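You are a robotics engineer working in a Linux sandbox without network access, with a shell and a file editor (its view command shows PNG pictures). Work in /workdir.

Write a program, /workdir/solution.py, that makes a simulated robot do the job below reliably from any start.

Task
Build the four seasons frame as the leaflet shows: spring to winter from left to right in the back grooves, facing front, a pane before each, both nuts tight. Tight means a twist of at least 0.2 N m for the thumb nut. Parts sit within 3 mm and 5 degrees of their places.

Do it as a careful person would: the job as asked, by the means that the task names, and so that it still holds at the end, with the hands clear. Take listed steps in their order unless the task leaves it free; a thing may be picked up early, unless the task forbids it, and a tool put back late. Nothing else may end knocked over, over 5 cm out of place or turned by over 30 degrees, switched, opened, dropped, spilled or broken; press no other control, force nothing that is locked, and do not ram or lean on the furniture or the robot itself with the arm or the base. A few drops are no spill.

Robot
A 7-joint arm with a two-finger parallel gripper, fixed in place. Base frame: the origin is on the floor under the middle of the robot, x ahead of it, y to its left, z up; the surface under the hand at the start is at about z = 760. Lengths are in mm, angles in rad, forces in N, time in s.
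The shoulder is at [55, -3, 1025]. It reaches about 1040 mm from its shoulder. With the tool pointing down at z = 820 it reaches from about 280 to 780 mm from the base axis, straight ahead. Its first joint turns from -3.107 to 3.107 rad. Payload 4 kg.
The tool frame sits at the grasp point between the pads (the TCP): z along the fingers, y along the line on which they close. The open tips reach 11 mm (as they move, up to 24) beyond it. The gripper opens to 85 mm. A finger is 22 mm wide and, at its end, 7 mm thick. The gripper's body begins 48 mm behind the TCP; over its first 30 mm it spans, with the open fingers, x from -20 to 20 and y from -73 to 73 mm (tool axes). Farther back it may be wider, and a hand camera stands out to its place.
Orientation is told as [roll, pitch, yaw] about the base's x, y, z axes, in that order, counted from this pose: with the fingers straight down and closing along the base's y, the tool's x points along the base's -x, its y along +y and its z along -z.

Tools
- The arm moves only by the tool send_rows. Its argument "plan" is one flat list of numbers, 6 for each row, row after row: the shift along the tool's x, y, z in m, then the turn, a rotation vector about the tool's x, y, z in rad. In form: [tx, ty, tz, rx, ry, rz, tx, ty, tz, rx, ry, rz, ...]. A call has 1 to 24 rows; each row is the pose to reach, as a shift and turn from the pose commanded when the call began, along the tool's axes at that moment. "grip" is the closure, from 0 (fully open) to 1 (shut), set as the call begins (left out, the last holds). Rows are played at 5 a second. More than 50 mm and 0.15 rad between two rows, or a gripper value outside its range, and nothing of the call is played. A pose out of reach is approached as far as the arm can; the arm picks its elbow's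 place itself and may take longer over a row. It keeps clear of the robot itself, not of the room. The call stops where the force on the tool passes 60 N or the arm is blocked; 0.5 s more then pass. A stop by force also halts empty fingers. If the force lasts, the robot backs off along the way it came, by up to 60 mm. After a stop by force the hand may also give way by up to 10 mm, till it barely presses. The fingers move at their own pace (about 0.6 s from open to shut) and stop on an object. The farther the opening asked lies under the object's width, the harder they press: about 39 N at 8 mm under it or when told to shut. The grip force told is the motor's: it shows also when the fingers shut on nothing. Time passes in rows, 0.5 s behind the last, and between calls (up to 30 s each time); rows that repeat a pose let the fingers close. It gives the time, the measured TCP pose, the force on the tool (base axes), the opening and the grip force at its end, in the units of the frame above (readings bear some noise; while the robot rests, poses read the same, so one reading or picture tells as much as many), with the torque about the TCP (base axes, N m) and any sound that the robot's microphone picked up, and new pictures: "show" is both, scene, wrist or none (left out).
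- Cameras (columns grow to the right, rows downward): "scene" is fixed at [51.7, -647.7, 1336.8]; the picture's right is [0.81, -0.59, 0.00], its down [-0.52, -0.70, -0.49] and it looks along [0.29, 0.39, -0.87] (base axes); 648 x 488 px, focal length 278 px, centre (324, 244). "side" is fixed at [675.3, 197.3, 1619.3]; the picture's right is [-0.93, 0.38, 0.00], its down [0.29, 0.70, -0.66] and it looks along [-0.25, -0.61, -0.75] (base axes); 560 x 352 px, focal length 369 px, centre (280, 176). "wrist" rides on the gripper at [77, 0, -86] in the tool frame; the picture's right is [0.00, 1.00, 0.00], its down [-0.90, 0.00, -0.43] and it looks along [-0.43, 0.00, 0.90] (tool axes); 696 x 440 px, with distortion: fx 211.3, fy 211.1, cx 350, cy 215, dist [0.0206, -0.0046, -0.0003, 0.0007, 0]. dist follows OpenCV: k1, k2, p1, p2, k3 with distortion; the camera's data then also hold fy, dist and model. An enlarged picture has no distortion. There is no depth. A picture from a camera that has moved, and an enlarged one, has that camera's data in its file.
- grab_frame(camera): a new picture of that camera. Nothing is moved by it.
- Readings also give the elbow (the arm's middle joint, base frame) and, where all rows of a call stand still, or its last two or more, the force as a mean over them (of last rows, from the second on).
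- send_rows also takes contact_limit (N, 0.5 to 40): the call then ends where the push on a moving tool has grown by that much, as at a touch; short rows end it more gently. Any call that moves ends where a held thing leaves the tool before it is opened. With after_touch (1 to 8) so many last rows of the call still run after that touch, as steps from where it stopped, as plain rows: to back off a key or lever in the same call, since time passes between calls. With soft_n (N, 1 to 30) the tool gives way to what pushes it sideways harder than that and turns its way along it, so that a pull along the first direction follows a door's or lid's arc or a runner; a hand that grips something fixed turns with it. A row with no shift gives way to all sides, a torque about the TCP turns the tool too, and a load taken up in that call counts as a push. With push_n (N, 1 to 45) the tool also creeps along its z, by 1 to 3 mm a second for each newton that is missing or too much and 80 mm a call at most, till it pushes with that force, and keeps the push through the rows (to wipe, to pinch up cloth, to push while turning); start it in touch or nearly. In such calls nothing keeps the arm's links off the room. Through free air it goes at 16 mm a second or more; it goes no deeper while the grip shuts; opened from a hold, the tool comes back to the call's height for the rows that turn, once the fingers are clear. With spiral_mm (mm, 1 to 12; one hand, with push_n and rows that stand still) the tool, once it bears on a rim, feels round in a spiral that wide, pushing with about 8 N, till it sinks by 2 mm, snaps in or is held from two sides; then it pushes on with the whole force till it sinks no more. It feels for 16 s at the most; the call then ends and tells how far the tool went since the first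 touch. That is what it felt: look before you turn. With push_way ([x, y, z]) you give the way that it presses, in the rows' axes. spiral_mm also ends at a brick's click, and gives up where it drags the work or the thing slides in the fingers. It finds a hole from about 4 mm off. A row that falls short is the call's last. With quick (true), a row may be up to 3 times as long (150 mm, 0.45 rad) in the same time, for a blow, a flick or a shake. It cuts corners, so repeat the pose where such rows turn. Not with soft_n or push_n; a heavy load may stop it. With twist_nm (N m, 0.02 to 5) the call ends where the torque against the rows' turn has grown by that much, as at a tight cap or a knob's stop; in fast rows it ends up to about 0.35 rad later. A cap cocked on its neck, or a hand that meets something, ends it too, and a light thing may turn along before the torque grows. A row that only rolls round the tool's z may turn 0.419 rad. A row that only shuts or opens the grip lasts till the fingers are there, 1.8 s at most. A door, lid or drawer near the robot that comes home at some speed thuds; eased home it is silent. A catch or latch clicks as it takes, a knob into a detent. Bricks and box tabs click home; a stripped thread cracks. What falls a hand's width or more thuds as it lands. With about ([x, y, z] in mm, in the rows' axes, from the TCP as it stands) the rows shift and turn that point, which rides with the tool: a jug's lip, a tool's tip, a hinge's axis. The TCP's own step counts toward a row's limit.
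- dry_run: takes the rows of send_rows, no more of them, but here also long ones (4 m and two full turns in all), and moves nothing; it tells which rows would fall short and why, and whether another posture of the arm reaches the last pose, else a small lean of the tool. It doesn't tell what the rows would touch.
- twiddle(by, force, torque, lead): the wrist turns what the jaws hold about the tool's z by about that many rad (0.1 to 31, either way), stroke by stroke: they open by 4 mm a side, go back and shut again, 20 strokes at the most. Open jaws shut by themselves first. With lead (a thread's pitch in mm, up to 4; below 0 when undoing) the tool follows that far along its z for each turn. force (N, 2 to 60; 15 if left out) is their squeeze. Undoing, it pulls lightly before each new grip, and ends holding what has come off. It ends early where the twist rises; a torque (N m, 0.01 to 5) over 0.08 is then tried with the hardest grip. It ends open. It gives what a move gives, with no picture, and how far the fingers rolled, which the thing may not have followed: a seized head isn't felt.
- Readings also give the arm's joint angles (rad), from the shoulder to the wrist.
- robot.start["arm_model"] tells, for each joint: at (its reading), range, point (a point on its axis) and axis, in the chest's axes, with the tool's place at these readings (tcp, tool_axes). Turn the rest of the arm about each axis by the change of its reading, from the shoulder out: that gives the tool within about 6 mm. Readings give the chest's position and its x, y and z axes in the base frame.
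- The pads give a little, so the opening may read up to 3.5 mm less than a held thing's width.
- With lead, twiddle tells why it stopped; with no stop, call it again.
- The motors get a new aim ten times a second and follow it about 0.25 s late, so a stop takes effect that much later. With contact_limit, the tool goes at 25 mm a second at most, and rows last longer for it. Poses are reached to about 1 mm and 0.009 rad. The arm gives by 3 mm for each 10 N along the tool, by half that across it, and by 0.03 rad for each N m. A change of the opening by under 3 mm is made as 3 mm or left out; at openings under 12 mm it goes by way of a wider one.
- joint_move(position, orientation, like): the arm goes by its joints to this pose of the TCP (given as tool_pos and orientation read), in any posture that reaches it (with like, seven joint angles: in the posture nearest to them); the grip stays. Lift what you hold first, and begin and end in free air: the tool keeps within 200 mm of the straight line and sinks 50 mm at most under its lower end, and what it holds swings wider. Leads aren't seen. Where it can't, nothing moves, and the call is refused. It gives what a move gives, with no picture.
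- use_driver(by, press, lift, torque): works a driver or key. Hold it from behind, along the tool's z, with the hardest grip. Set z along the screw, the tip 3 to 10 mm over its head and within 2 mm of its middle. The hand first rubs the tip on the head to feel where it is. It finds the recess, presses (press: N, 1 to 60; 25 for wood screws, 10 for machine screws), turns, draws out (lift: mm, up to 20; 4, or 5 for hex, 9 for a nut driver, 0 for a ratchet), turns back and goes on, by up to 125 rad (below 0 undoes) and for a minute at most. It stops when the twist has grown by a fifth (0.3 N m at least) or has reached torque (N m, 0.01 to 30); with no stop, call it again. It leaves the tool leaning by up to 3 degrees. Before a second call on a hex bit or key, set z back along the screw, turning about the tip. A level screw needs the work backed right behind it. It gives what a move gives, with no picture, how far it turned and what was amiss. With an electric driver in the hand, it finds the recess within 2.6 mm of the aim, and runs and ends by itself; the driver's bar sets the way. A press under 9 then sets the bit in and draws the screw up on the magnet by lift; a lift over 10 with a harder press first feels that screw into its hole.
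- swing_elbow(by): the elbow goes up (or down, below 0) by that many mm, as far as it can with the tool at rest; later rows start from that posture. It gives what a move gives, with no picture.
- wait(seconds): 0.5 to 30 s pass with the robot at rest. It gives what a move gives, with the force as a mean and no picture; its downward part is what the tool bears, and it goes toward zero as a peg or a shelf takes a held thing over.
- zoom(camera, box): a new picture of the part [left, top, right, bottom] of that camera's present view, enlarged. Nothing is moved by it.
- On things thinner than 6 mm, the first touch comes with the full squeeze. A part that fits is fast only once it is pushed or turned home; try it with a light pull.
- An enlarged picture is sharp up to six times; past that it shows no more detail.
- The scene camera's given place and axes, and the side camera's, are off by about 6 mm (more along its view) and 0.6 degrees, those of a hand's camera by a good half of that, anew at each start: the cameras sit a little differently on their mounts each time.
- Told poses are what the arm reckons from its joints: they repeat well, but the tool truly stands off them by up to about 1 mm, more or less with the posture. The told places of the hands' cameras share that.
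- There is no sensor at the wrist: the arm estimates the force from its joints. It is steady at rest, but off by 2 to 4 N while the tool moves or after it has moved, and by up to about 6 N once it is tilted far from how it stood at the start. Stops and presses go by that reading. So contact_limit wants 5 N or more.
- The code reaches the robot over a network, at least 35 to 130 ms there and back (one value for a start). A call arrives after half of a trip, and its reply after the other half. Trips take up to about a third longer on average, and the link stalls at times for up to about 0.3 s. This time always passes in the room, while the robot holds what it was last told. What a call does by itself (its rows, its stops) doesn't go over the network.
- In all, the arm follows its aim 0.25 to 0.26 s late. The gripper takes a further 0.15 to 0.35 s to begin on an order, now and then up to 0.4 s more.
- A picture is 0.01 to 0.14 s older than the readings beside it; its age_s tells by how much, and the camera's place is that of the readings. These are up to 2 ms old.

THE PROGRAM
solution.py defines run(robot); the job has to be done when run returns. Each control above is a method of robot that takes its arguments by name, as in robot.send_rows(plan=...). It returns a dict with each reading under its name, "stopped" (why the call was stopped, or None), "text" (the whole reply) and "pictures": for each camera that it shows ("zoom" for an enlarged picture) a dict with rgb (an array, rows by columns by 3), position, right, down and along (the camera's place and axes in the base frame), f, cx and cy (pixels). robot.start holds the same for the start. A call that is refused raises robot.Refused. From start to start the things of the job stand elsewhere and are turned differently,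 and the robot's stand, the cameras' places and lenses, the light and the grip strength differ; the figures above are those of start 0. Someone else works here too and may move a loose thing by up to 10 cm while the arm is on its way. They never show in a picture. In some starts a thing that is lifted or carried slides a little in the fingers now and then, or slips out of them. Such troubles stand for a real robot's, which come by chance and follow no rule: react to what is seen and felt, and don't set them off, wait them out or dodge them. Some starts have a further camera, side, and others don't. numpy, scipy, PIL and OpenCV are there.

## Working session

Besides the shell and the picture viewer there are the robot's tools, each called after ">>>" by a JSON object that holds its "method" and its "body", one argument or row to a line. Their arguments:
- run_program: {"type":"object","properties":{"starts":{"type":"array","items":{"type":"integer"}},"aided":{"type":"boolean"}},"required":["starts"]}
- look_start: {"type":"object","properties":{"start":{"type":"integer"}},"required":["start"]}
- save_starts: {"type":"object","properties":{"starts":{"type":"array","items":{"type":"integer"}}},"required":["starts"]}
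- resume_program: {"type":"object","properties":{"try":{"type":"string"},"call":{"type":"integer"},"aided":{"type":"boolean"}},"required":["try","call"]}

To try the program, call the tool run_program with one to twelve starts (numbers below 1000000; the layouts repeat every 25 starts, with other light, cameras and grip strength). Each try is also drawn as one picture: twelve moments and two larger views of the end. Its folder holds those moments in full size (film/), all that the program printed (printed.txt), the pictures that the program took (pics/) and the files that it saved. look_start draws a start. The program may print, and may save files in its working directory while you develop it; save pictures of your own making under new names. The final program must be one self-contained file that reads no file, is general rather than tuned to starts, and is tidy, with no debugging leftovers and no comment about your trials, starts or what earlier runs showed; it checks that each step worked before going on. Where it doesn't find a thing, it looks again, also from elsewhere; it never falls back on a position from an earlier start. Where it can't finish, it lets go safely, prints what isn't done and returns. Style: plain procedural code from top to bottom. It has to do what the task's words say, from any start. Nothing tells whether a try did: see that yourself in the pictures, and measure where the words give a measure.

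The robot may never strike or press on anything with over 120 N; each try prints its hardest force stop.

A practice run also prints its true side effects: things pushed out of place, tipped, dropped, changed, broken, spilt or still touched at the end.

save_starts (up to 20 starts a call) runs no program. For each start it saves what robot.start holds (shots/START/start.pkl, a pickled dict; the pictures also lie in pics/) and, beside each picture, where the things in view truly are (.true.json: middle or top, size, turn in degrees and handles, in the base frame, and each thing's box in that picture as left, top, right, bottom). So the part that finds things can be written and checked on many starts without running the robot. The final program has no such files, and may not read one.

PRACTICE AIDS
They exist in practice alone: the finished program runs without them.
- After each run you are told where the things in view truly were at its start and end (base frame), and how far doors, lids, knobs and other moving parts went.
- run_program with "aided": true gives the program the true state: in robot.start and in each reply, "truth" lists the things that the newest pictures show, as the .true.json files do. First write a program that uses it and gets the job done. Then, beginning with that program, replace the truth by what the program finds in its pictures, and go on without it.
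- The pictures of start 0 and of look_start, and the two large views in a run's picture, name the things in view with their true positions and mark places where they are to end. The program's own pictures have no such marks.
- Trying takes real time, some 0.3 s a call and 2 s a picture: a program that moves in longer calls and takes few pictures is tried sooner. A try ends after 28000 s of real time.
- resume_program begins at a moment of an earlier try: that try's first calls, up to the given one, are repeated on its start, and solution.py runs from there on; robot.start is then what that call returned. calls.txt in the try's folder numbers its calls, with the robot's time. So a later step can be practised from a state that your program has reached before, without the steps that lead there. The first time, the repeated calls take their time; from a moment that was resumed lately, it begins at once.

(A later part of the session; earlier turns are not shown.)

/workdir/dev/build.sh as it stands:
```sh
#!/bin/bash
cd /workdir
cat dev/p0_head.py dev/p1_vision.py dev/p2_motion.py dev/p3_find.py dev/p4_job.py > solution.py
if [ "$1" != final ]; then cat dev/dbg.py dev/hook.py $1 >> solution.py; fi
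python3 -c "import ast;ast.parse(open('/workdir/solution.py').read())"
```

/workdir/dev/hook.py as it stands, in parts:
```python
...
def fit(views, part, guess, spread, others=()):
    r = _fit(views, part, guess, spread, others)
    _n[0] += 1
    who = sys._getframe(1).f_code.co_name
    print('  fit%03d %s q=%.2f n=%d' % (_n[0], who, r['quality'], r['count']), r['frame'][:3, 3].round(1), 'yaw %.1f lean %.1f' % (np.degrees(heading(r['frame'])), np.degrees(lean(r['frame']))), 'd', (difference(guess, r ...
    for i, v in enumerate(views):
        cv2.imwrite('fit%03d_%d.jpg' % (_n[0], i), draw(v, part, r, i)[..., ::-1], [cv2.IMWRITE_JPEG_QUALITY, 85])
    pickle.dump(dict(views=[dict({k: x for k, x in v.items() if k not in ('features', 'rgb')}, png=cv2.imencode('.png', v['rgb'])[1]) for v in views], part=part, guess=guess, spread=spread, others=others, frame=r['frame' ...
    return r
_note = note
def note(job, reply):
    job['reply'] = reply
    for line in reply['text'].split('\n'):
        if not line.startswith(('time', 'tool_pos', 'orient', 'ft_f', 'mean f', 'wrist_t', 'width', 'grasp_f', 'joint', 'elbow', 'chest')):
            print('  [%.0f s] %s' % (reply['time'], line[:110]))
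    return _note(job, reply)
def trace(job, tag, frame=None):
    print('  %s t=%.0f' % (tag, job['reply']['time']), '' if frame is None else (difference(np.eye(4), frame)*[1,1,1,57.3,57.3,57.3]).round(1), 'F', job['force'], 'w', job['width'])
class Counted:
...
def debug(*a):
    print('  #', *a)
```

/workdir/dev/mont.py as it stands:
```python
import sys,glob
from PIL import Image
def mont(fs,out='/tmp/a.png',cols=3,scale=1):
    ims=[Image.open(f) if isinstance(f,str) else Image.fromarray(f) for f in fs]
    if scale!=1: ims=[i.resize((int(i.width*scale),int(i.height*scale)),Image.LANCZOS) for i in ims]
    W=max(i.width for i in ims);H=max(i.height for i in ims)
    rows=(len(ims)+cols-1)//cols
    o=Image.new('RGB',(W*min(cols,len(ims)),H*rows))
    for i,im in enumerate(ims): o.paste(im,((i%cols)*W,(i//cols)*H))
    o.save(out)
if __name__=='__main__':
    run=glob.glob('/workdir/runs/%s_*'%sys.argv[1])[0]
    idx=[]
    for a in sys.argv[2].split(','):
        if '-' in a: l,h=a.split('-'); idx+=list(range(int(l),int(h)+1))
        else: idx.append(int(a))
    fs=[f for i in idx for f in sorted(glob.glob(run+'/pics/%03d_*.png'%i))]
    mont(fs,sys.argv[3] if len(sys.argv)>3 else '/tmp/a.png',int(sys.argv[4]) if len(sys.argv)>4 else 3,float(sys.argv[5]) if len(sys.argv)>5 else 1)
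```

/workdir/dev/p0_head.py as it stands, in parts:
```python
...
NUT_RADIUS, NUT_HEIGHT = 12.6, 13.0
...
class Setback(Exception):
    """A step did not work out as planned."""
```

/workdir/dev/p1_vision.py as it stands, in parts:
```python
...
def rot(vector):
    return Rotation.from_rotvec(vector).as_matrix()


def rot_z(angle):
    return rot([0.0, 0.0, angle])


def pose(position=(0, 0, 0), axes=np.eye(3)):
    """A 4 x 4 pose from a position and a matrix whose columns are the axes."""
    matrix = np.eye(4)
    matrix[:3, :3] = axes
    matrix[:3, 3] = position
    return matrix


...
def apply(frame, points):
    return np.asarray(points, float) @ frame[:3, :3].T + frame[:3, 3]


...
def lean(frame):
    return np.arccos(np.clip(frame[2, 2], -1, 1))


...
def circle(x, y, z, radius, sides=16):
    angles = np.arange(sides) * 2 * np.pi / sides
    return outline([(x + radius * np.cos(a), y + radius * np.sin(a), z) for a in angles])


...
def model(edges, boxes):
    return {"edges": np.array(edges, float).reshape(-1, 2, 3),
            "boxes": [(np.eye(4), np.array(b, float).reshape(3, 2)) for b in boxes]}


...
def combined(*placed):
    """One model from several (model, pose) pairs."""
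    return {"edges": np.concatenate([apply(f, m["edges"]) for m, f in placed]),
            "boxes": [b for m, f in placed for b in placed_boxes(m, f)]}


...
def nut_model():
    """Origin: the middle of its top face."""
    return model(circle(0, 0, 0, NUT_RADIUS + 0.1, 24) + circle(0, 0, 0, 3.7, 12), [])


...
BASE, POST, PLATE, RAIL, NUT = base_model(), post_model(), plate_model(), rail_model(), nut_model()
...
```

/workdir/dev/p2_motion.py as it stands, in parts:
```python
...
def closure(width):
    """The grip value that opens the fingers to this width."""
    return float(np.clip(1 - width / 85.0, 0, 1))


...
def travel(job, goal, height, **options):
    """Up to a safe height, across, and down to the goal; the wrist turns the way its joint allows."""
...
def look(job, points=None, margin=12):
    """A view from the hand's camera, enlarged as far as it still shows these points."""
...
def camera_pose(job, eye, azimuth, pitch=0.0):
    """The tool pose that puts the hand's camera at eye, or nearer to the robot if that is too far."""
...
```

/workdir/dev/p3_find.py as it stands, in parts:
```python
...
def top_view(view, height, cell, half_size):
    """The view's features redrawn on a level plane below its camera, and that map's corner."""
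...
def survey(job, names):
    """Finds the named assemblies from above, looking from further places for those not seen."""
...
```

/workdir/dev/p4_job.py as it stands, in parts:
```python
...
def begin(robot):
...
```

>>> {"method": "run_program", "body": {
  "starts": [2],
  "aided": true
}}

```text
start 2: the program ran to its end; ended at 436 s after 309 calls; force stops 0; side effects: none; picture: runs/011_start2/film.png
truly, at the start (base frame, mm): frame post middle [286.0, -457.0, 821.0], turned -139.0 degrees; frame post middle [330.0, -509.0, 821.0], turned -139.0 degrees; frame post middle [374.0, -561.0, 821.0], turned -139.0 degrees; spring picture middle [653.0, -133.0, 811.0], turned -132.0 degrees; clear pane middle [620.0, 27.0, 811.0], turned -132.0 degrees; summer picture middle [555.0, -45.0, 811.0], turned -132.0 degrees; clear pane middle [669.0, -18.0, 811.0], turned -132.0 degrees; autumn picture middle [702.0, -178.0, 811.0], turned -132.0 degrees; clear pane middle [718.0, -62.0, 811.0], turned -132.0 degrees; winter picture middle [604.0, -89.0, 811.0], turned -132.0 degrees; clear pane middle [766.0, -107.0, 811.0], turned -132.0 degrees; top rail middle [222.0, -552.0, 781.0], turned -49.0 degrees; thumb nut middle [235.0, -406.0, 774.0], turned -17.0 degrees; thumb nut middle [199.0, -429.0, 774.0], turned -139.0 degrees; frame post board middle [263.0, -516.0, 772.0], turned -139.0 degrees; frame base middle [470.0, -293.0, 824.0], turned -135.0 degrees
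truly, at the end (base frame, mm): frame post middle [424.0, -338.0, 817.0], turned -134.0 degrees; frame post middle [469.0, -293.0, 817.0], turned -134.0 degrees; frame post middle [514.0, -248.0, 817.0], turned -134.0 degrees; spring picture middle [540.0, -228.0, 823.0], turned -134.0 degrees; clear pane middle [398.0, -357.0, 823.0], turned -135.0 degrees; summer picture middle [495.0, -274.0, 823.0], turned -135.0 degrees; clear pane middle [443.0, -313.0, 823.0], turned -135.0 degrees; autumn picture middle [451.0, -319.0, 823.0], turned -135.0 degrees; clear pane middle [488.0, -268.0, 823.0], turned -135.0 degrees; winter picture middle [405.0, -364.0, 823.0], turned -135.0 degrees; clear pane middle [533.0, -222.0, 823.0], turned -135.0 degrees; top rail middle [470.0, -293.0, 873.0], turned -135.0 degrees; thumb nut middle [235.0, -406.0, 774.0], turned -17.0 degrees; thumb nut middle [199.0, -429.0, 774.0], turned -139.0 degrees; frame base middle [469.0, -293.0, 824.0], turned -135.0 degrees; picture board middle [661.0, -76.0, 772.0], turned -132.0 degrees
 0.    -0.133 -0.589  0.001  0.    -0.   ] ('clear pane', array([ 1.7, -0.2,  0.3]), -135.0, 0)
== checkpoint call 270 t 377.1 bbbbbbbbbbss
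  fit065 sight_stored q=0.62 n=90 [660.8 -74.7 766.8] yaw -132.4 lean 0.2 d [-0.4  0.1 -0.3 -0.2 -0.   0. ]
  fit066 sight_stored q=0.72 n=30 [ 765.6 -105.4  766.4] yaw -132.6 lean 0.1 d [-0.1  0.1 -0.1  0.  -0.  -0.2]
  gripped t=386 [ 10.3   0.4  95.8 179.5   0.1 -13.1] F [-1.89 -1.47  0.22] w 2.8
  [395 s] stopped in row 13: the force on the tool changed by as much as was asked; the commanded pose now lies on the r
  # touch 1.7 [-1.8  0.   4.5]
  fit067 measure_held q=0.47 n=90 [10.4  0.5 94.1] yaw 0.0 lean 171.7 d [ 0.3 -0.5 -0.  -0.   0.  -0. ]
  # truth ('clear pane', array([0. , 0.5, 0.2]), -135.0, 0)
  fit068 sight_base q=0.43 n=180 [ 469.3 -292.3  779.4] yaw -134.9 lean 0.0 d [ 0.5 -1.  -0.3 -0.  -0.   0.1]
  aligned t=400 [-26.9  -0.5   2.7  -0.   -8.   -0.1] F [-2.2 -0.1  0.8] w 2.8
  dipped t=401 [-27.   -0.1  -4.   -0.   -8.   -0.1] F [-2.6  0.  -0.6] w 2.8
  slid t=403 [-27.9  -0.   -4.   -0.   -8.7  -0.1] F [-3.  -2.5 -0.3] w 2.8
  upright t=405 [-28.6  -0.1  -7.7  -0.   -0.2  -0.3] F [-1.7 -0.5 -0.1] w 2.8
  home t=408 [ 0.  -0.3 18.7 -0.   0.  -0.2] F [ 0.1 -0.2  0.8] w 2.8
  fit069 check_seated q=0.64 n=20 [ 533.7 -222.   777.6] yaw -135.1 lean 0.3 d [ 0.3 -0.5 -2.1  0.2  0.2 -0.1]
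  # seated [ 0.295 -0.459 -2.063  0.004  0.004 -0.002] ('clear pane', array([ 0.8, -0.9,  0.3]), -135.0, 0)
== checkpoint call 294 t 410.6 bbbbbbbbbbbs
  fit070 sight_stored q=0.43 n=96 [ 263.6 -515.7  767.3] yaw -139.4 lean 0.0 d [-0.1  0.3  0.5 -0.  -0.   0. ]
  fit071 sight_stored q=0.34 n=46 [ 222.  -551.4  775.3] yaw -49.4 lean 0.3 d [ 0.   0.1 -0.1 -0.3  0.   0. ]
  gripped t=420 [-37.3  -0.2  21.2 179.8  -0.2  -0.1] F [-0.99 -0.45  0.81] w 28.0
  fit072 build_rail q=0.66 n=35 [-37.2   0.3  21.6] yaw 0.0 lean 179.5 d [ 0.1 -0.3 -0.4  0.   0.5 -0. ]
  # truth ('top rail', array([0.1, 1. , 0.8]), -135.0, 0)
  fit073 sight_base q=0.59 n=13 [ 469.4 -292.3  779.7] yaw -135.0 lean 0.0 d [ 0.4 -0.9 -0.  -0.  -0.  -0. ]
  aligned t=428 [ -0.1   0.2 111.    0.   -0.1  -0.2] F [-1.2 -2.2  0.5] w 28.0
  home t=432 [-0.4  0.6 86.9 -0.1  0.6 -0.1] F [-2.4  0.9  3.8] w 28.0
  fit074 check_seated q=0.51 n=52 [ 471.1 -293.5  863.3] yaw -135.0 lean 0.2 d [-0.   1.1 -4.4 -0.   0.2  0. ]
  # seated [-0.     1.139 -4.413 -0.001  0.003  0.   ] ('top rail', array([ 0.4, -0. ,  0.3]), -135.0, 0)
== checkpoint call 309 t 435.5 bbbbbbbbbbbb
```

```bash
cd /workdir; grep -v "calibrate\|find_assembly\|stopped in row" runs/011_start2/printed.txt | cut -c1-150 | grep -v "sight_stored\|aligned\|check_seated"
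```

```text
  # calib [-1.8427 -2.1105 -1.4269 -0.0005 -0.0082 -0.0017] [ 470.33762149 -292.70651642  779.6810208 ] -135.0266555705718
== checkpoint call 20 t 31.6 ssssssssssss
  gripped t=40 [  -0.2   -0.4   92.6 -179.9   -0.    -0.2] F [-0.2   0.14  0.27] w 24.1
  # touch 0.76 [-2.   0.6  5. ]
  fit016 measure_held q=0.65 n=176 [ 0.   0.  91.9] yaw 0.1 lean 179.4 d [ 0.2 -0.  -0.1  0.2  0.4 -0.1]
  # truth ('frame post', array([-0. ,  0.1,  0.5]), -135.0, 0)
  fit017 sight_base q=0.76 n=38 [ 469.8 -293.   779.5] yaw -135.0 lean 0.0 d [ 0.6 -0.2 -0.1  0.  -0.  -0. ]
  dipped t=57 [ 1.8 -7.  -1.8  5.1 11.9  0.3] F [-2.4  0.5  2. ] w 24.1
  slid t=58 [ 3.2 -8.  -2.1  5.8 12.5  0.3] F [ 3.8  1.  -0.2] w 24.1
  upright t=60 [ 4.6 -8.8 -5.7 -0.2 -0.3 -0. ] F [-2.7 -1.5  1.2] w 24.1
  home t=63 [  0.1  -0.1 -14.   -0.2  -0.    0. ] F [-5.3  0.1 11.8] w 24.1
  # seated [ 0.112 -1.08  -0.487 -0.     0.    -0.001] ('frame post', array([ 0.9, -0.8,  0.3]), -135.0, 0)
== checkpoint call 44 t 65.3 bsssssssssss
  gripped t=74 [   0.5    0.6   92.3 -179.8   -0.1    0.1] F [-2.4  -1.01  1.24] w 24.1
  # touch 0.68 [-3.2 -0.3  5. ]
  fit021 measure_held q=0.53 n=172 [ 0.2  0.5 91.7] yaw -0.0 lean 179.8 d [-0.3 -0.5 -0.1 -0.1  0.2  0. ]
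  # truth ('frame post', array([-0.3,  0.2,  0.7]), -135.0, 0)
  fit022 sight_base q=0.75 n=40 [ 469.3 -292.6  779.5] yaw -134.9 lean 0.0 d [ 0.6 -0.8 -0.2  0.   0.   0.1]
  dipped t=90 [ 2.  -6.  -1.4  5.3 11.8 -0.2] F [-2.7 -0.5  2.8] w 24.1
  slid t=92 [ 3.3 -8.  -2.5  5.9 12.4 -0.2] F [3.1 0.  0.3] w 24.1
  upright t=94 [ 4.3 -8.3 -5.4 -0.1 -0.5 -0. ] F [-3.5 -1.   0.9] w 24.1
  home t=96 [  0.3  -0.1 -13.7  -0.1  -0.3  -0.1] F [-4.8  0.8 11.4] w 24.1
  # seated [ 0.347 -0.848 -0.416 -0.     0.001 -0.   ] ('frame post', array([ 1.2, -0.7,  0.3]), -135.0, 0)
== checkpoint call 68 t 98.4 bbssssssssss
  gripped t=107 [ -0.4   0.   91.8 179.9  -0.1   0.4] F [-1.81 -1.    1.81] w 24.1
  # touch 0.82 [-2.1 -1.1  4.5]
  fit026 measure_held q=0.64 n=172 [-0.7 -0.  91.1] yaw 0.0 lean 179.3 d [-0.3  0.  -0.1  0.2  0.4 -0. ]
  # truth ('frame post', array([ 0.2, -0. ,  0.2]), -135.0, 0)
  fit027 sight_base q=0.75 n=54 [ 469.7 -292.8  779.5] yaw -134.9 lean 0.0 d [ 0.5 -0.4 -0.2 -0.   0.   0.1]
  dipped t=123 [ 1.7 -6.  -1.3  4.8 12.   0.2] F [-1.6  0.1  3.5] w 24.1
  slid t=125 [ 3.4 -7.5 -2.6  5.5 12.4  0. ] F [ 4.  -0.8 -0.1] w 24.1
  upright t=127 [ 4.8 -7.9 -5.5 -0.1 -0.5 -0. ] F [-3.5 -2.2  1.5] w 24.1
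  home t=129 [  1.    0.3 -13.8  -0.1  -0.3   0.1] F [-4.8  2.  10.3] w 24.1
  # seated [ 0.388 -0.414 -0.321  0.     0.    -0.   ] ('frame post', array([ 0.7, -0. ,  0.3]), -135.0, 0)
== checkpoint call 93 t 131.6 bbbsssssssss
  fit029 read_seasons q=0.59 n=300 [661.2 -75.5 767.2] yaw -132.2 lean 0.0 d [-6.   1.5  3.3 -0.  -0.   0. ]
  # season gaps [[0.67, 0.01, 0.82, 0.53], [0.44, 0.55, 1.09, 0.01], [0.01, 0.67, 0.82, 0.43], [0.84, 0.84, 0.01, 1.1]]
== checkpoint call 96 t 135.3 bbbsssssssss
  gripped t=143 [   0.2   -0.3   96.2 -180.    -0.3    0. ] F [-2.1  -0.27  0.99] w 2.8
  # touch 1.02 [-2.1  0.   5. ]
  fit032 measure_held q=0.44 n=78 [ 0.2  0.1 95.2] yaw 0.4 lean 179.9 d [ 0.  -0.1 -0.   0.   0.2 -0.4]
  # truth ('spring picture', array([ 0.4,  0.6, -0.3]), -135.0, 0)
  fit033 sight_base q=0.71 n=79 [ 469.2 -292.3  779.5] yaw -135.0 lean 0.0 d [ 0.5 -1.1 -0.2  0.  -0.  -0. ]
  dipped t=158 [-27.4  -0.5  -4.4  -0.2  -7.8  -0.2] F [-1.8 -1.2  0. ] w 2.8
  slid t=159 [-28.   -0.2  -3.7  -0.1  -8.7  -0. ] F [-3.9 -3.1  0.7] w 2.8
  upright t=161 [-28.1  -0.7  -7.2  -0.2  -0.3   0.3] F [-2.7 -0.2  0.8] w 2.8
  home t=165 [-0.1  0.3  0.5  0.1  0.1  0.2] F [-1.4 -0.6  7.6] w 2.8
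  # seated [ 0.379 -0.375 -1.978  0.003  0.     0.005] ('spring picture', array([ 0.8, -0.6,  0.3]), -135.0, 0)
== checkpoint call 120 t 168.6 bbbssbssssss
  gripped t=176 [  -0.2   -0.1   96.3 -179.9   -0.     0.1] F [-1.79 -0.81  0.84] w 2.8
  # touch 0.94 [-2.6  0.3  4.8]
  fit037 measure_held q=0.37 n=79 [-0.2  0.1 95.3] yaw 0.6 lean 179.8 d [ 0.  -0.1  0.   0.1  0.2 -0.6]
  # truth ('summer picture', array([-0.1,  0.2, -1. ]), -135.0, 0)
  fit038 sight_base q=0.68 n=77 [ 469.3 -292.4  779.6] yaw -135.0 lean 0.1 d [ 0.5 -1.  -0.1  0.1  0.   0. ]
  dipped t=194 [-27.   -0.1  -4.2   0.   -7.8   0. ] F [-1.6 -0.7  0.1] w 2.8
  slid t=195 [-29.5  -0.2  -4.    0.2  -8.2   0. ] F [-2.9 -2.3  1.1] w 2.8
  upright t=197 [-28.9   0.1  -6.6   0.1   0.2   0.1] F [ 0.2 -0.1  1.9] w 2.8
  home t=201 [0.1 0.6 0.6 0.1 0.2 0.1] F [-0.7  0.1  8.9] w 2.8
  # seated [ 0.008 -0.343 -1.709  0.003 -0.003  0.006] ('summer picture', array([ 1. , -0.6,  0.3]), -134.0, 0)
== checkpoint call 146 t 204.1 bbbbsbssssss
  gripped t=212 [   0.3    0.3   96.4 -179.9    0.5    0.2] F [-1.16 -0.57  0.05] w 2.8
  # touch 0.68 [-2.   0.   4.2]
  fit042 measure_held q=0.41 n=88 [ 0.4  0.4 95.7] yaw 0.3 lean 179.8 d [ 0.2 -0.4 -0.  -0.1 -0.  -0.3]
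  # truth ('autumn picture', array([0.2, 0.6, 0.1]), -135.0, 0)
  fit043 sight_base q=0.57 n=79 [ 469.5 -292.4  779.6] yaw -134.9 lean 0.0 d [ 0.4 -0.8 -0.1 -0.   0.   0.1]
  dipped t=228 [26.7  0.  -4.3  0.1  8.2 -0. ] F [-1.6  0.4  1.1] w 2.8
  slid t=229 [30.2  0.9 -4.2  0.2  8.2 -0. ] F [-1.5  0.1  1. ] w 2.8
  upright t=231 [28.3 -0.1 -7.3 -0.1  0.  -0. ] F [-2.2  0.2  0.3] w 2.8
  home t=235 [ 0.   0.9  0.2  0.1 -0.  -0. ] F [-1.8  1.1  7.5] w 2.8
  # seated [ 0.359  0.131 -0.631  0.    -0.     0.005] ('autumn picture', array([0.6, 0.1, 0.3]), -135.0, 0)
== checkpoint call 170 t 237.9 bbbbsbbsssss
  gripped t=245 [ -0.2   0.7  96.1 179.8   0.4  -0.1] F [-1.53 -0.6   1.01] w 2.8
  # touch 0.9 [-2.1 -0.4  5. ]
  fit047 measure_held q=0.42 n=75 [-0.4  0.5 95.2] yaw 0.5 lean 179.8 d [-0.2 -0.5 -0.  -0.1  0.1 -0.5]
  # truth ('winter picture', array([0.6, 0.3, 0.2]), -135.0, 0)
  fit048 sight_base q=0.68 n=85 [ 469.5 -292.7  779.5] yaw -135.1 lean 0.0 d [ 0.6 -0.6 -0.2 -0.   0.  -0. ]
  dipped t=261 [26.4  0.2 -4.5  0.2  8.3  0.1] F [-2.5 -0.1 -0.1] w 2.8
  slid t=263 [28.1  0.2 -3.9  0.3  8.8  0.2] F [0.4 1.4 1.5] w 2.8
  upright t=264 [28.8 -0.4 -7.5 -0.1 -0.   0.2] F [-1.2 -0.1  0.3] w 2.8
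  home t=268 [0.  0.5 0.5 0.  0.1 0.1] F [-2.4  1.5  6.5] w 2.8
  # seated [ 0.578 -0.113 -0.712  0.001  0.001  0.007] ('winter picture', array([0.8, 0.2, 0.3]), -134.0, 0)
== checkpoint call 194 t 271.6 bbbbbbbsssss
  gripped t=280 [  -0.     0.    95.7 -179.8   -0.3   -0. ] F [-0.5   0.25  0.01] w 2.8
  # touch 0.71 [-1.4  0.9  4.3]
  fit052 measure_held q=0.42 n=82 [-0.3  0.3 95. ] yaw 0.3 lean 179.8 d [-0.3 -0.3  0.  -0.   0.2 -0.3]
  # truth ('clear pane', array([ 0.2, -0.3, -0.2]), -135.0, 0)
  fit053 sight_base q=0.64 n=115 [ 469.4 -292.6  779.5] yaw -135.0 lean 0.0 d [ 0.6 -0.7 -0.2 -0.   0.   0. ]
  dipped t=298 [27.7 -0.3 -3.5 -0.2  8.   0.2] F [-1.  -0.5  1.2] w 2.8
  slid t=299 [28.1  0.1 -3.2 -0.2  8.7  0.3] F [1.1 2.4 1.1] w 2.8
  upright t=301 [28.8  0.4 -6.5 -0.2  0.2  0. ] F [-1.7  0.3  1.3] w 2.8
  home t=304 [ 0.6  0.1 16.  -0.3  0.1  0.1] F [-2.3  0.   1.6] w 2.8
  # seated [ 0.003 -0.277 -1.224  0.002 -0.002  0.003] ('clear pane', array([ 1.5, -0.8,  0.3]), -135.0, 0)
== checkpoint call 220 t 307.4 bbbbbbbbssss
  gripped t=316 [  -0.2   -0.2   96.6 -180.    -0.     0. ] F [-0.22 -0.64  1.  ] w 2.8
  # touch 1.25 [-2.4 -0.3  3.9]
  fit057 measure_held q=0.38 n=76 [ 0.1  0.1 95.3] yaw 0.0 lean 179.8 d [ 0.3 -0.1  0.   0.   0.2 -0. ]
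  # truth ('clear pane', array([-0.1, -0.2,  0.2]), -135.0, 0)
  fit058 sight_base q=0.52 n=144 [ 469.1 -292.8  779.7] yaw -135.0 lean 0.0 d [ 0.9 -0.8  0.1 -0.   0.  -0. ]
  dipped t=332 [27.2 -0.2 -4.4 -0.1  7.9 -0.1] F [-1.5 -0.4  1.3] w 2.8
  slid t=334 [29.6 -0.5 -4.  -0.1  8.3 -0.1] F [ 0.   1.  -0.5] w 2.8
  upright t=335 [27.9  0.4 -7.3  0.3  0.  -0.1] F [-1.6 -1.5  1.6] w 2.8
  home t=338 [ 0.3  0.1 16.   0.1  0.1 -0.1] F [-1.7 -0.4  1.5] w 2.8
  # seated [-0.002 -0.34  -1.528  0.003  0.001 -0.002] ('clear pane', array([ 2. , -0.2,  0.3]), -135.0, 0)
== checkpoint call 244 t 341.4 bbbbbbbbbsss
  gripped t=350 [  0.4   0.3  96.1 179.9   0.   -0. ] F [-0.22  0.05 -0.42] w 2.8
  # touch 1.3 [-1.8  0.1  4. ]
  fit062 measure_held q=0.47 n=70 [ 0.7  0.3 94.8] yaw -0.2 lean 179.5 d [ 0.4 -0.3  0.  -0.4 -0.1  0.2]
  # truth ('clear pane', array([ 0.6, -0.2,  0.2]), -135.0, 0)
  fit063 sight_base q=0.48 n=151 [ 469.3 -292.6  779.6] yaw -134.8 lean 0.0 d [ 0.6 -0.8 -0.   0.   0.   0.2]
  dipped t=368 [-27.    1.   -4.5  -0.2  -8.1   0.1] F [ 0.  -0.5  0.2] w 2.8
  slid t=369 [-29.7   0.2  -4.2  -0.3  -8.4  -0. ] F [-2.4 -2.9 -0.5] w 2.8
  upright t=371 [-28.6   1.3  -7.6   0.1   0.2   0.1] F [-0.4  0.2  0.8] w 2.8
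  home t=374 [ 0.3  0.6 17.  -0.1  0.   0.1] F [-0.2 -0.5  0.4] w 2.8
  # seated [ 0.    -0.133 -0.589  0.001  0.    -0.   ] ('clear pane', array([ 1.7, -0.2,  0.3]), -135.0, 0)
== checkpoint call 270 t 377.1 bbbbbbbbbbss
  gripped t=386 [ 10.3   0.4  95.8 179.5   0.1 -13.1] F [-1.89 -1.47  0.22] w 2.8
  # touch 1.7 [-1.8  0.   4.5]
  fit067 measure_held q=0.47 n=90 [10.4  0.5 94.1] yaw 0.0 lean 171.7 d [ 0.3 -0.5 -0.  -0.   0.  -0. ]
  # truth ('clear pane', array([0. , 0.5, 0.2]), -135.0, 0)
  fit068 sight_base q=0.43 n=180 [ 469.3 -292.3  779.4] yaw -134.9 lean 0.0 d [ 0.5 -1.  -0.3 -0.  -0.   0.1]
  dipped t=401 [-27.   -0.1  -4.   -0.   -8.   -0.1] F [-2.6  0.  -0.6] w 2.8
  slid t=403 [-27.9  -0.   -4.   -0.   -8.7  -0.1] F [-3.  -2.5 -0.3] w 2.8
  upright t=405 [-28.6  -0.1  -7.7  -0.   -0.2  -0.3] F [-1.7 -0.5 -0.1] w 2.8
  home t=408 [ 0.  -0.3 18.7 -0.   0.  -0.2] F [ 0.1 -0.2  0.8] w 2.8
  # seated [ 0.295 -0.459 -2.063  0.004  0.004 -0.002] ('clear pane', array([ 0.8, -0.9,  0.3]), -135.0, 0)
== checkpoint call 294 t 410.6 bbbbbbbbbbbs
  gripped t=420 [-37.3  -0.2  21.2 179.8  -0.2  -0.1] F [-0.99 -0.45  0.81] w 28.0
  fit072 build_rail q=0.66 n=35 [-37.2   0.3  21.6] yaw 0.0 lean 179.5 d [ 0.1 -0.3 -0.4  0.   0.5 -0. ]
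  # truth ('top rail', array([0.1, 1. , 0.8]), -135.0, 0)
  fit073 sight_base q=0.59 n=13 [ 469.4 -292.3  779.7] yaw -135.0 lean 0.0 d [ 0.4 -0.9 -0.  -0.  -0.  -0. ]
  home t=432 [-0.4  0.6 86.9 -0.1  0.6 -0.1] F [-2.4  0.9  3.8] w 28.0
  # seated [-0.     1.139 -4.413 -0.001  0.003  0.   ] ('top rail', array([ 0.4, -0. ,  0.3]), -135.0, 0)
== checkpoint call 309 t 435.5 bbbbbbbbbbbb
```

View /workdir/runs/011_start2/film.png

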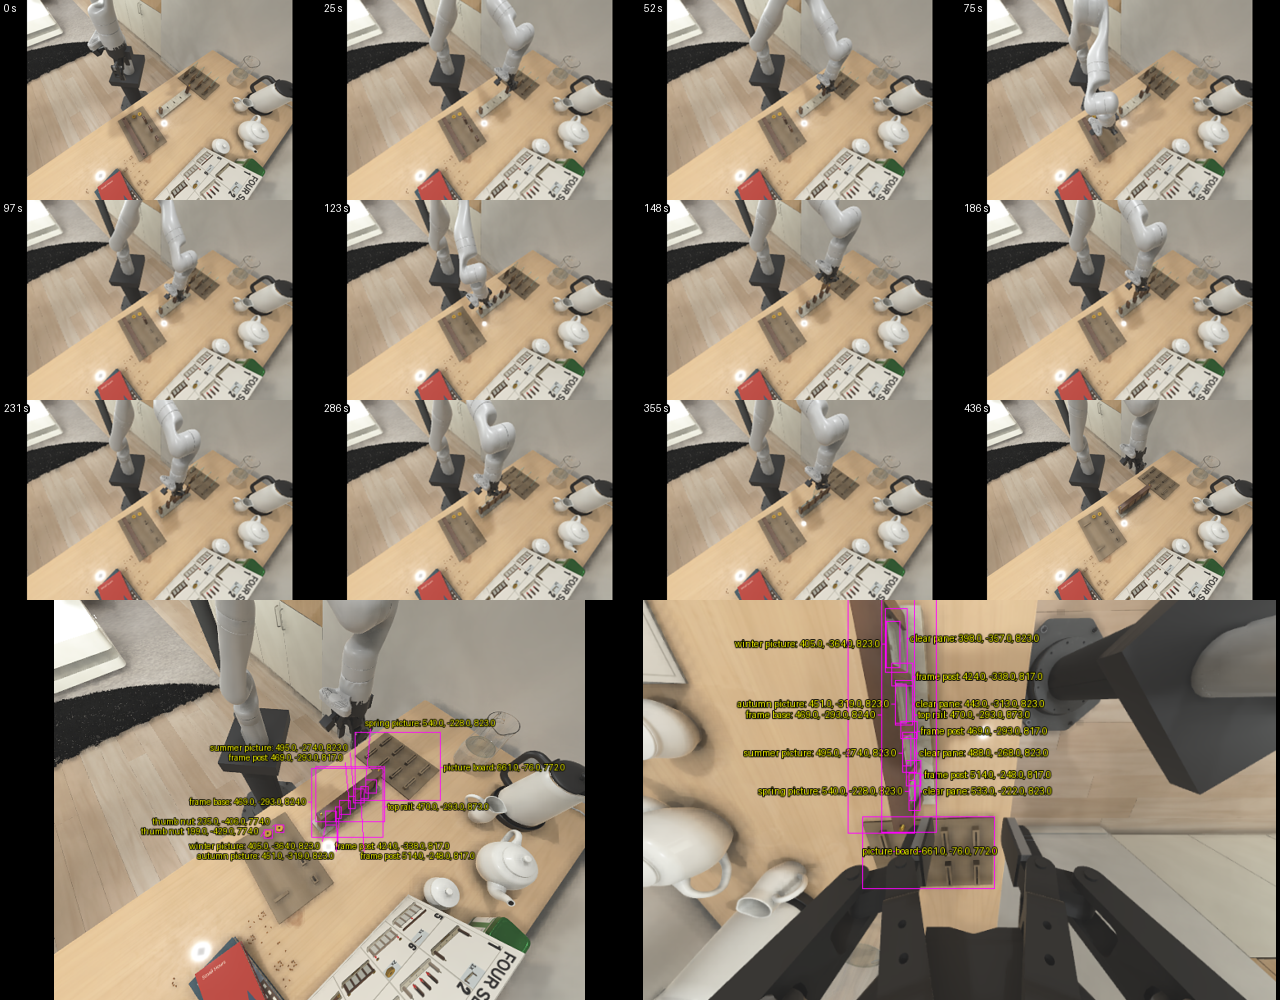

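```bash
cd /workdir && python3 - <<'E'
import json,glob,numpy as np,cv2,sys
sys.path.insert(0,'dev')
from mont import mont
ims=[]
for s in range(40):
    d=json.load(open(f'shots/{s}/pics/000_wrist.true.json'))
    im=cv2.imread(f'shots/{s}/pics/000_wrist.png')[...,::-1]
    n=[t for t in d['things'] if t['name']=='thumb nut']
    if not n: continue
    b=np.array([t['box'] for t in n]); c=((b[:,:2].min(0)+b[:,2:].max(0))/2).astype(int)
    p=np.pad(im,((60,60),(60,60),(0,0)))
    crop=cv2.resize(p[c[1]+15:c[1]+105,c[0]+5:c[0]+115],None,fx=2.2,fy=2.2,interpolation=cv2.INTER_CUBIC).copy()
    cv2.putText(crop,str(s),(3,15),0,.5,(255,255,255),1)
    ims.append(crop)
mont(ims,'/tmp/a.png',8)
E
```

```text
Traceback (most recent call last):
  File "<stdin>", line 10, in <module>
KeyError: 'box'
```

View /tmp/a.png

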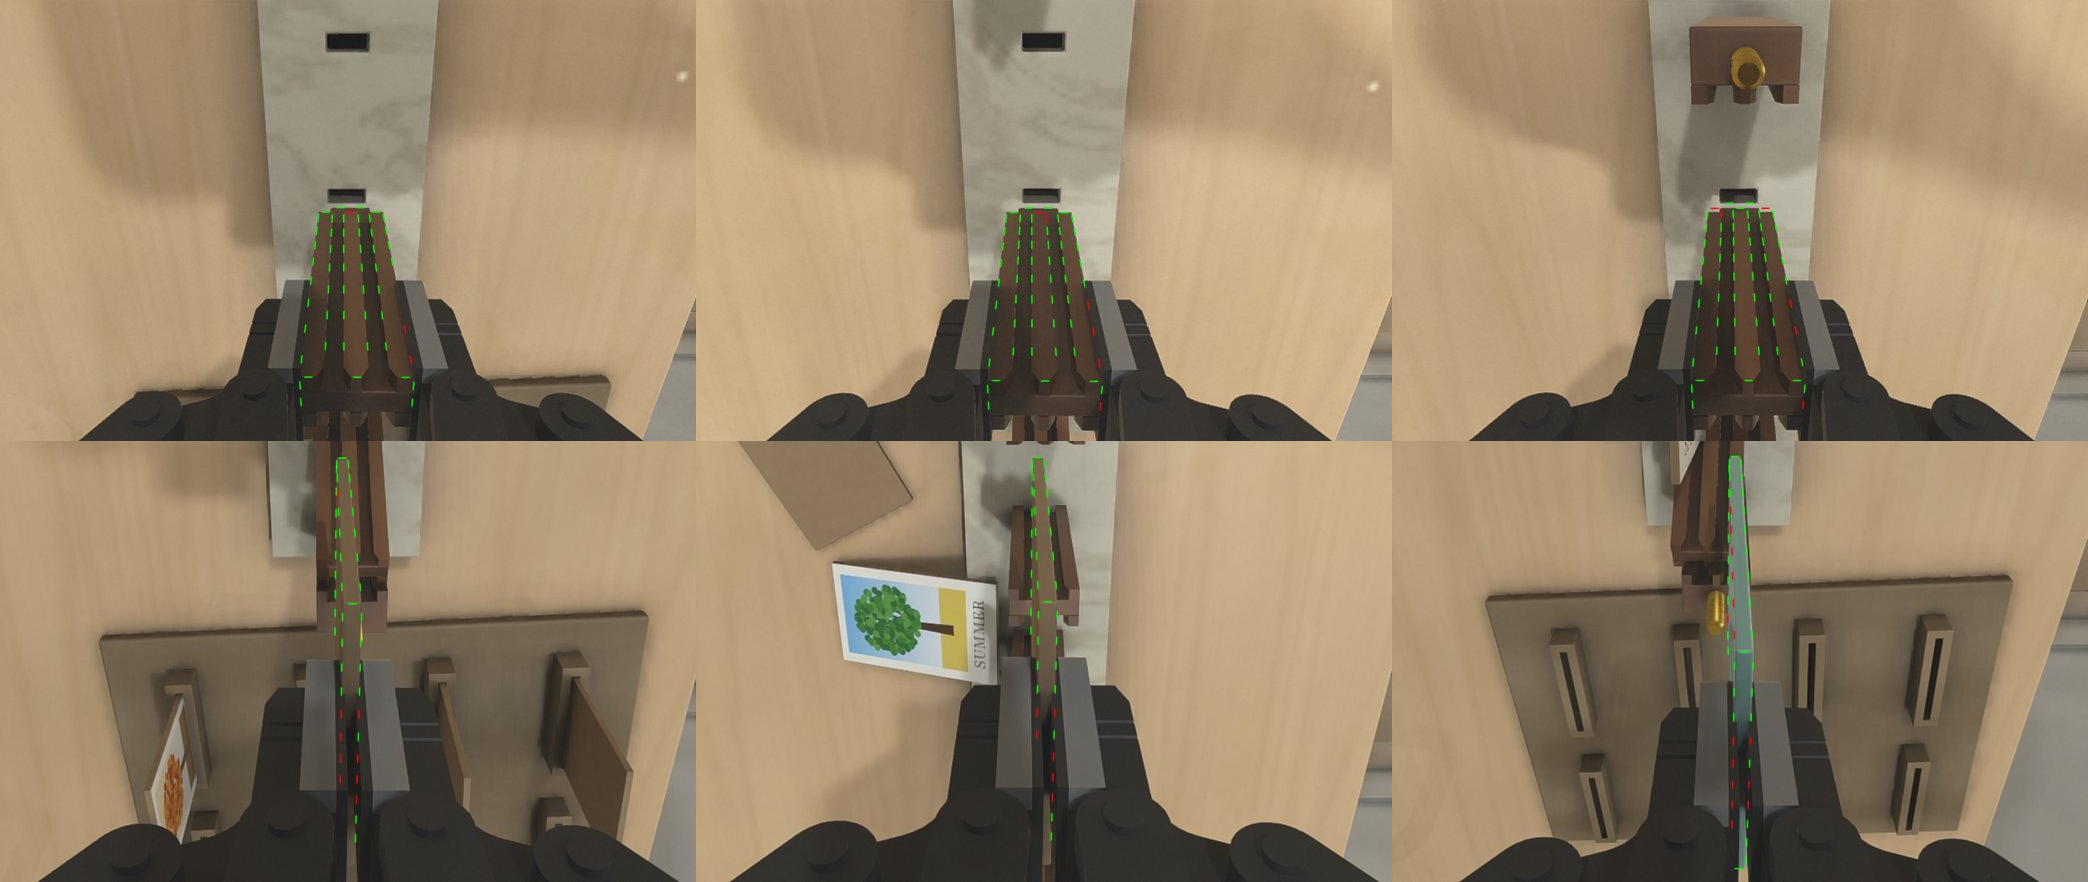

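```bash
cd /workdir && python3 - <<'E'
import json,glob,numpy as np,cv2,sys
sys.path.insert(0,'dev')
from mont import mont
ims=[]
for s in range(40):
    d=json.load(open(f'shots/{s}/pics/000_wrist.true.json'))
    im=cv2.imread(f'shots/{s}/pics/000_wrist.png')[...,::-1]
    n=[t for t in d['things'] if t['name']=='thumb nut' and 'box' in t]
    if not n: continue
    b=np.array([t['box'] for t in n]); c=((b[:,:2].min(0)+b[:,2:].max(0))/2).astype(int)
    p=np.pad(im,((60,60),(60,60),(0,0)))
    crop=cv2.resize(p[c[1]+15:c[1]+105,c[0]+5:c[0]+115],None,fx=2.2,fy=2.2,interpolation=cv2.INTER_CUBIC).copy()
    cv2.putText(crop,str(s),(3,15),0,.5,(255,255,255),1)
    ims.append(crop)
mont(ims,'/tmp/b.png',8)
E
```

```text
(no output)
```

View /tmp/b.png

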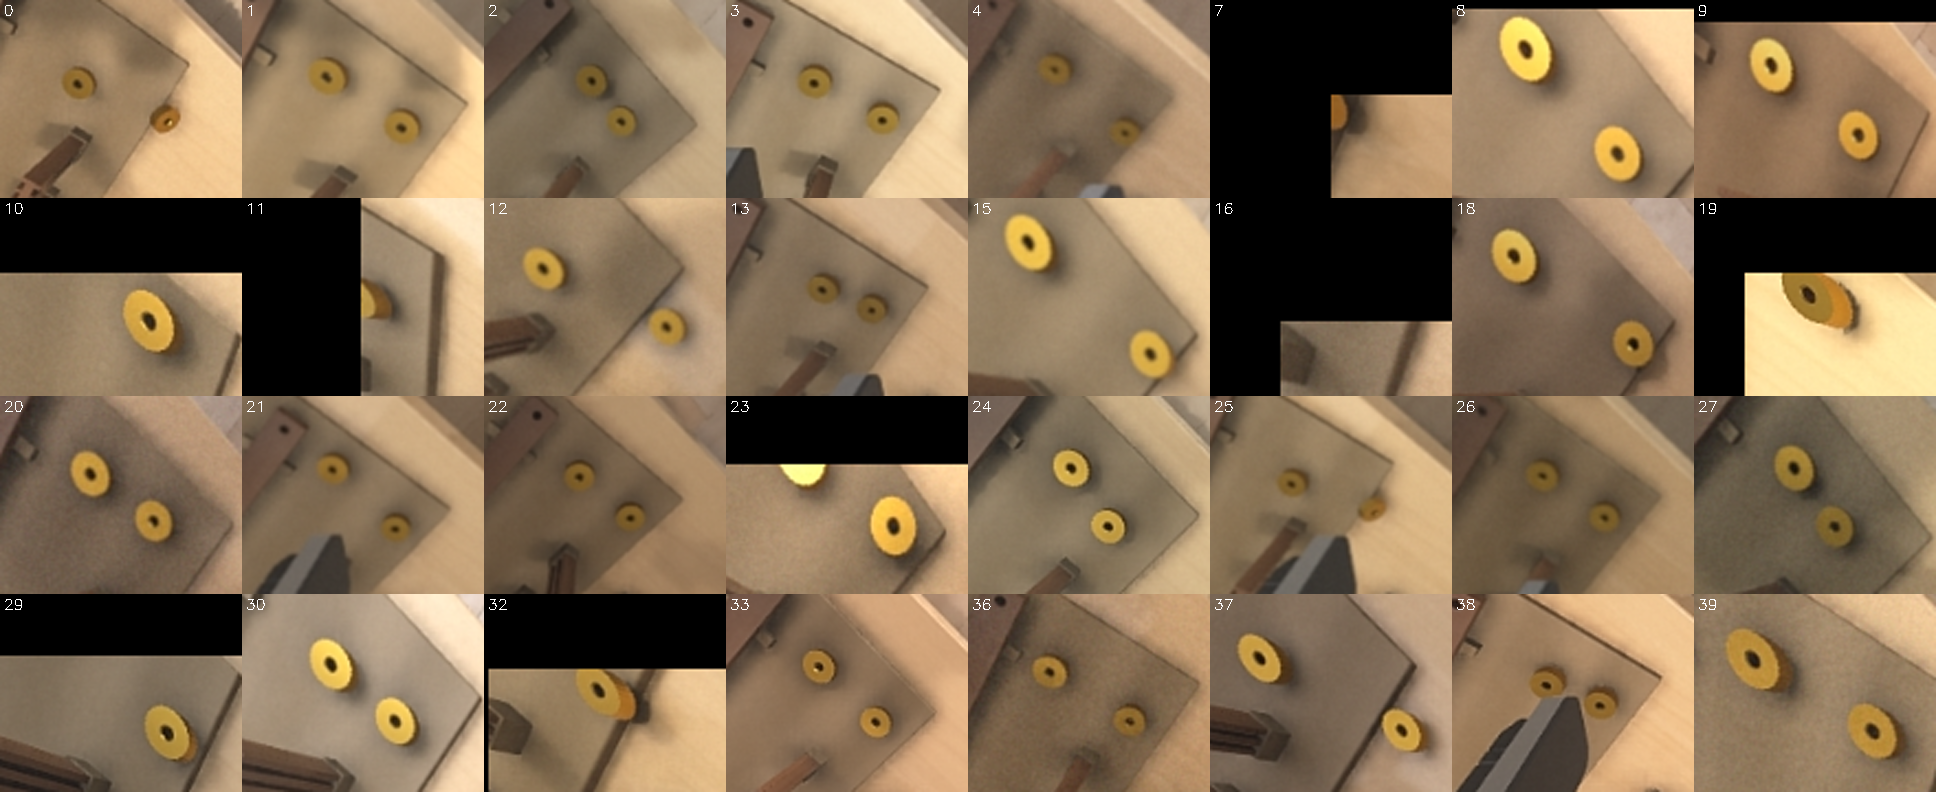

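```bash
cd /workdir && python3 - <<'E'
p='dev/p1_vision.py'
s=open(p).read()
s=s.replace('''    return model(circle(0, 0, 0, NUT_RADIUS + 0.1, 24) + circle(0, 0, 0, 3.7, 12), [])
''','''    edges = [e for z in (0, -NUT_HEIGHT) for e in circle(0, 0, z, NUT_RADIUS + 0.1, 24)] + circle(0, 0, 0, 3.7, 12)
    slice_ = model([], [(-0.96 * NUT_RADIUS, 0.96 * NUT_RADIUS, -3.3, 3.3, -NUT_HEIGHT, 0)])
    return combined((model(edges, []), np.eye(4)), *[(slice_, pose(axes=rot_z(k * np.pi / 6))) for k in range(6)])
''')
open(p,'w').write(s)
p='dev/p3_find.py'
s=open(p).read()
s+='''

def brass_spots(view, height, cell=1.5, half_size=390.0):
    """Places of nut-sized spots that are yellower than all round them, the clearest first."""
    chart, seen, corner = top_view(view, height, cell, half_size)
    yellow = cv2.GaussianBlur(chart[..., 2] + 0.3 * chart[..., 1], (0, 0), 4.5 / cell)
    ring = np.sort([np.roll(yellow, (round(22 / cell * np.sin(a)), round(22 / cell * np.cos(a))), (0, 1))
                    for a in np.arange(12) * np.pi / 6], axis=0)[-4]
    score = cv2.GaussianBlur(yellow - ring, (0, 0), 3 / cell) * seen
    peaks = np.argwhere((score == cv2.dilate(score, np.ones((21, 21), np.uint8))) & (score > 0.12))
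    peaks = sorted(peaks, key=lambda p: -score[tuple(p)])[:6]
    debug('spots', [((corner + cell * p[::-1]).round().tolist(), round(float(score[tuple(p)]), 2)) for p in peaks])
    return [np.r_[corner + cell * p[::-1], height] for p in peaks]


def match_nut(views, centre, slack):
    """The best match of a nut, lying flat or leaning, with its middle within about slack of centre."""
    leans = [(0, 0, 0)] + [tilt * np.array([np.cos(a), np.sin(a), 0]) for tilt in (0.5, 0.95, 1.4)
                           for a in np.arange(8) * np.pi / 4]
    best = {"quality": 0.0}
    for turn in leans:
        give = 0.2 if np.any(turn) else 0.01
        guess = pose(centre, rot(turn)) @ pose((0, 0, NUT_HEIGHT / 2))
        found = fit(views, NUT, guess, (slack, slack, slack, give, give, 0))
        found = fit(views, NUT, found["frame"], (1, 1, 1, give / 2, give / 2, 0))
        if found["count"] > 24 * len(views) and found["quality"] > best["quality"] + 0.03:
            best = found
        if best["quality"] > 0.65:
            break
    return best


def nut_middle(frame):
    return apply(frame, (0, 0, -NUT_HEIGHT / 2))


def around(point, radius):
    return point + radius * np.r_[np.eye(3), -np.eye(3)]


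def sight_nut(job, centre):
    """Looks at a nut from two sides and tells its pose, or None if there is none."""
    azimuth = np.arctan2(centre[1], centre[0])
    views = []
    for side in (-55, 55):
        eye = centre + rot_z(azimuth) @ (35, side, 215)
        travel(job, camera_pose(job, eye, azimuth), job["table"] + (0 if views else 165), grip=closure(60))
        views.append(look(job, around(centre, 32)))
    found = match_nut(views, centre, 3)
    return found["frame"] if found["quality"] > 0.4 else None


def find_nuts(job):
    """The poses of the loose nuts, as first seen from above the post board or from places round it."""
    for spot, height in (((-20, -60), 330), ((-20, 60), 400), ((120, -60), 400), ((-160, -60), 400)):
        eye = apply(job["post board"], (*spot, height))
        travel(job, camera_pose(job, eye, np.arctan2(eye[1], eye[0]), 0.3), job["table"] + 200, grip=0.0)
        view = look(job)
        nuts = []
        for centre in brass_spots(view, job["table"] + 13):
            found = match_nut([look(job, around(centre, 25))], centre, 3)
            if found["quality"] > 0.4:
                nuts.append(found["frame"])
        if nuts:
            return nuts
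    raise Setback("a thumb nut was not found")
'''
open(p,'w').write(s)
p='dev/hook.py'
s=open(p).read()
s=s.replace('''    who = sys._getframe(1).f_code.co_name
''','''    who = sys._getframe(1).f_code.co_name
    if who in ('match_nut', 'match_lying'):
        _n[0] -= 1
        return r
    return report(who, views, part, guess, spread, others, r)
_match_nut = match_nut
def match_nut(views, centre, slack):
    t = time.process_time()
    r = _match_nut(views, centre, slack)
    _n[0] += 1
    if 'frame' in r: report('match_nut %.1fs' % (time.process_time() - t), views, NUT, pose(centre), slack, (), r)
    return r
def report(who, views, part, guess, spread, others, r):
''')
open(p,'w').write(s)
E
cat > dev/x1.py <<'E'
def run(robot):
    job = begin(Counted(robot))
    survey(job, ("post board",))
    for f in find_nuts(job):
        g = sight_nut(job, nut_middle(f))
        print('NUT', None if g is None else (nut_middle(g).round(1), round(np.degrees(lean(g)))))
E
bash dev/build.sh dev/x1.py; sed -n 1,30p dev/hook.py
```

```text
# ---- development hooks
import pickle, sys, time
np.set_printoptions(suppress=True, linewidth=200)
_fit = fit; _n = [0]; _LOG = []
def fit(views, part, guess, spread, others=()):
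    r = _fit(views, part, guess, spread, others)
    _n[0] += 1
    who = sys._getframe(1).f_code.co_name
    if who in ('match_nut', 'match_lying'):
        _n[0] -= 1
        return r
    return report(who, views, part, guess, spread, others, r)
_match_nut = match_nut
def match_nut(views, centre, slack):
    t = time.process_time()
    r = _match_nut(views, centre, slack)
    _n[0] += 1
    if 'frame' in r: report('match_nut %.1fs' % (time.process_time() - t), views, NUT, pose(centre), slack, (), r)
    return r
def report(who, views, part, guess, spread, others, r):
    print('  fit%03d %s q=%.2f n=%d' % (_n[0], who, r['quality'], r['count']), r['frame'][:3, 3].round(1), 'yaw %.1f lean %.1f' % (np.degrees(heading(r['frame'])), np.degrees(lean(r['frame']))), 'd', (difference(guess, r['frame'])*[1,1,1,57.3,57.3,57.3]).round(1))
    for i, v in enumerate(views):
        cv2.imwrite('fit%03d_%d.jpg' % (_n[0], i), draw(v, part, r, i)[..., ::-1], [cv2.IMWRITE_JPEG_QUALITY, 85])
    pickle.dump(dict(views=[dict({k: x for k, x in v.items() if k not in ('features', 'rgb')}, png=cv2.imencode('.png', v['rgb'])[1]) for v in views], part=part, guess=guess, spread=spread, others=others, frame=r['frame']), open('fit%03d.pkl' % _n[0], 'wb'))
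    return r
_note = note
def note(job, reply):
    job['reply'] = reply
```

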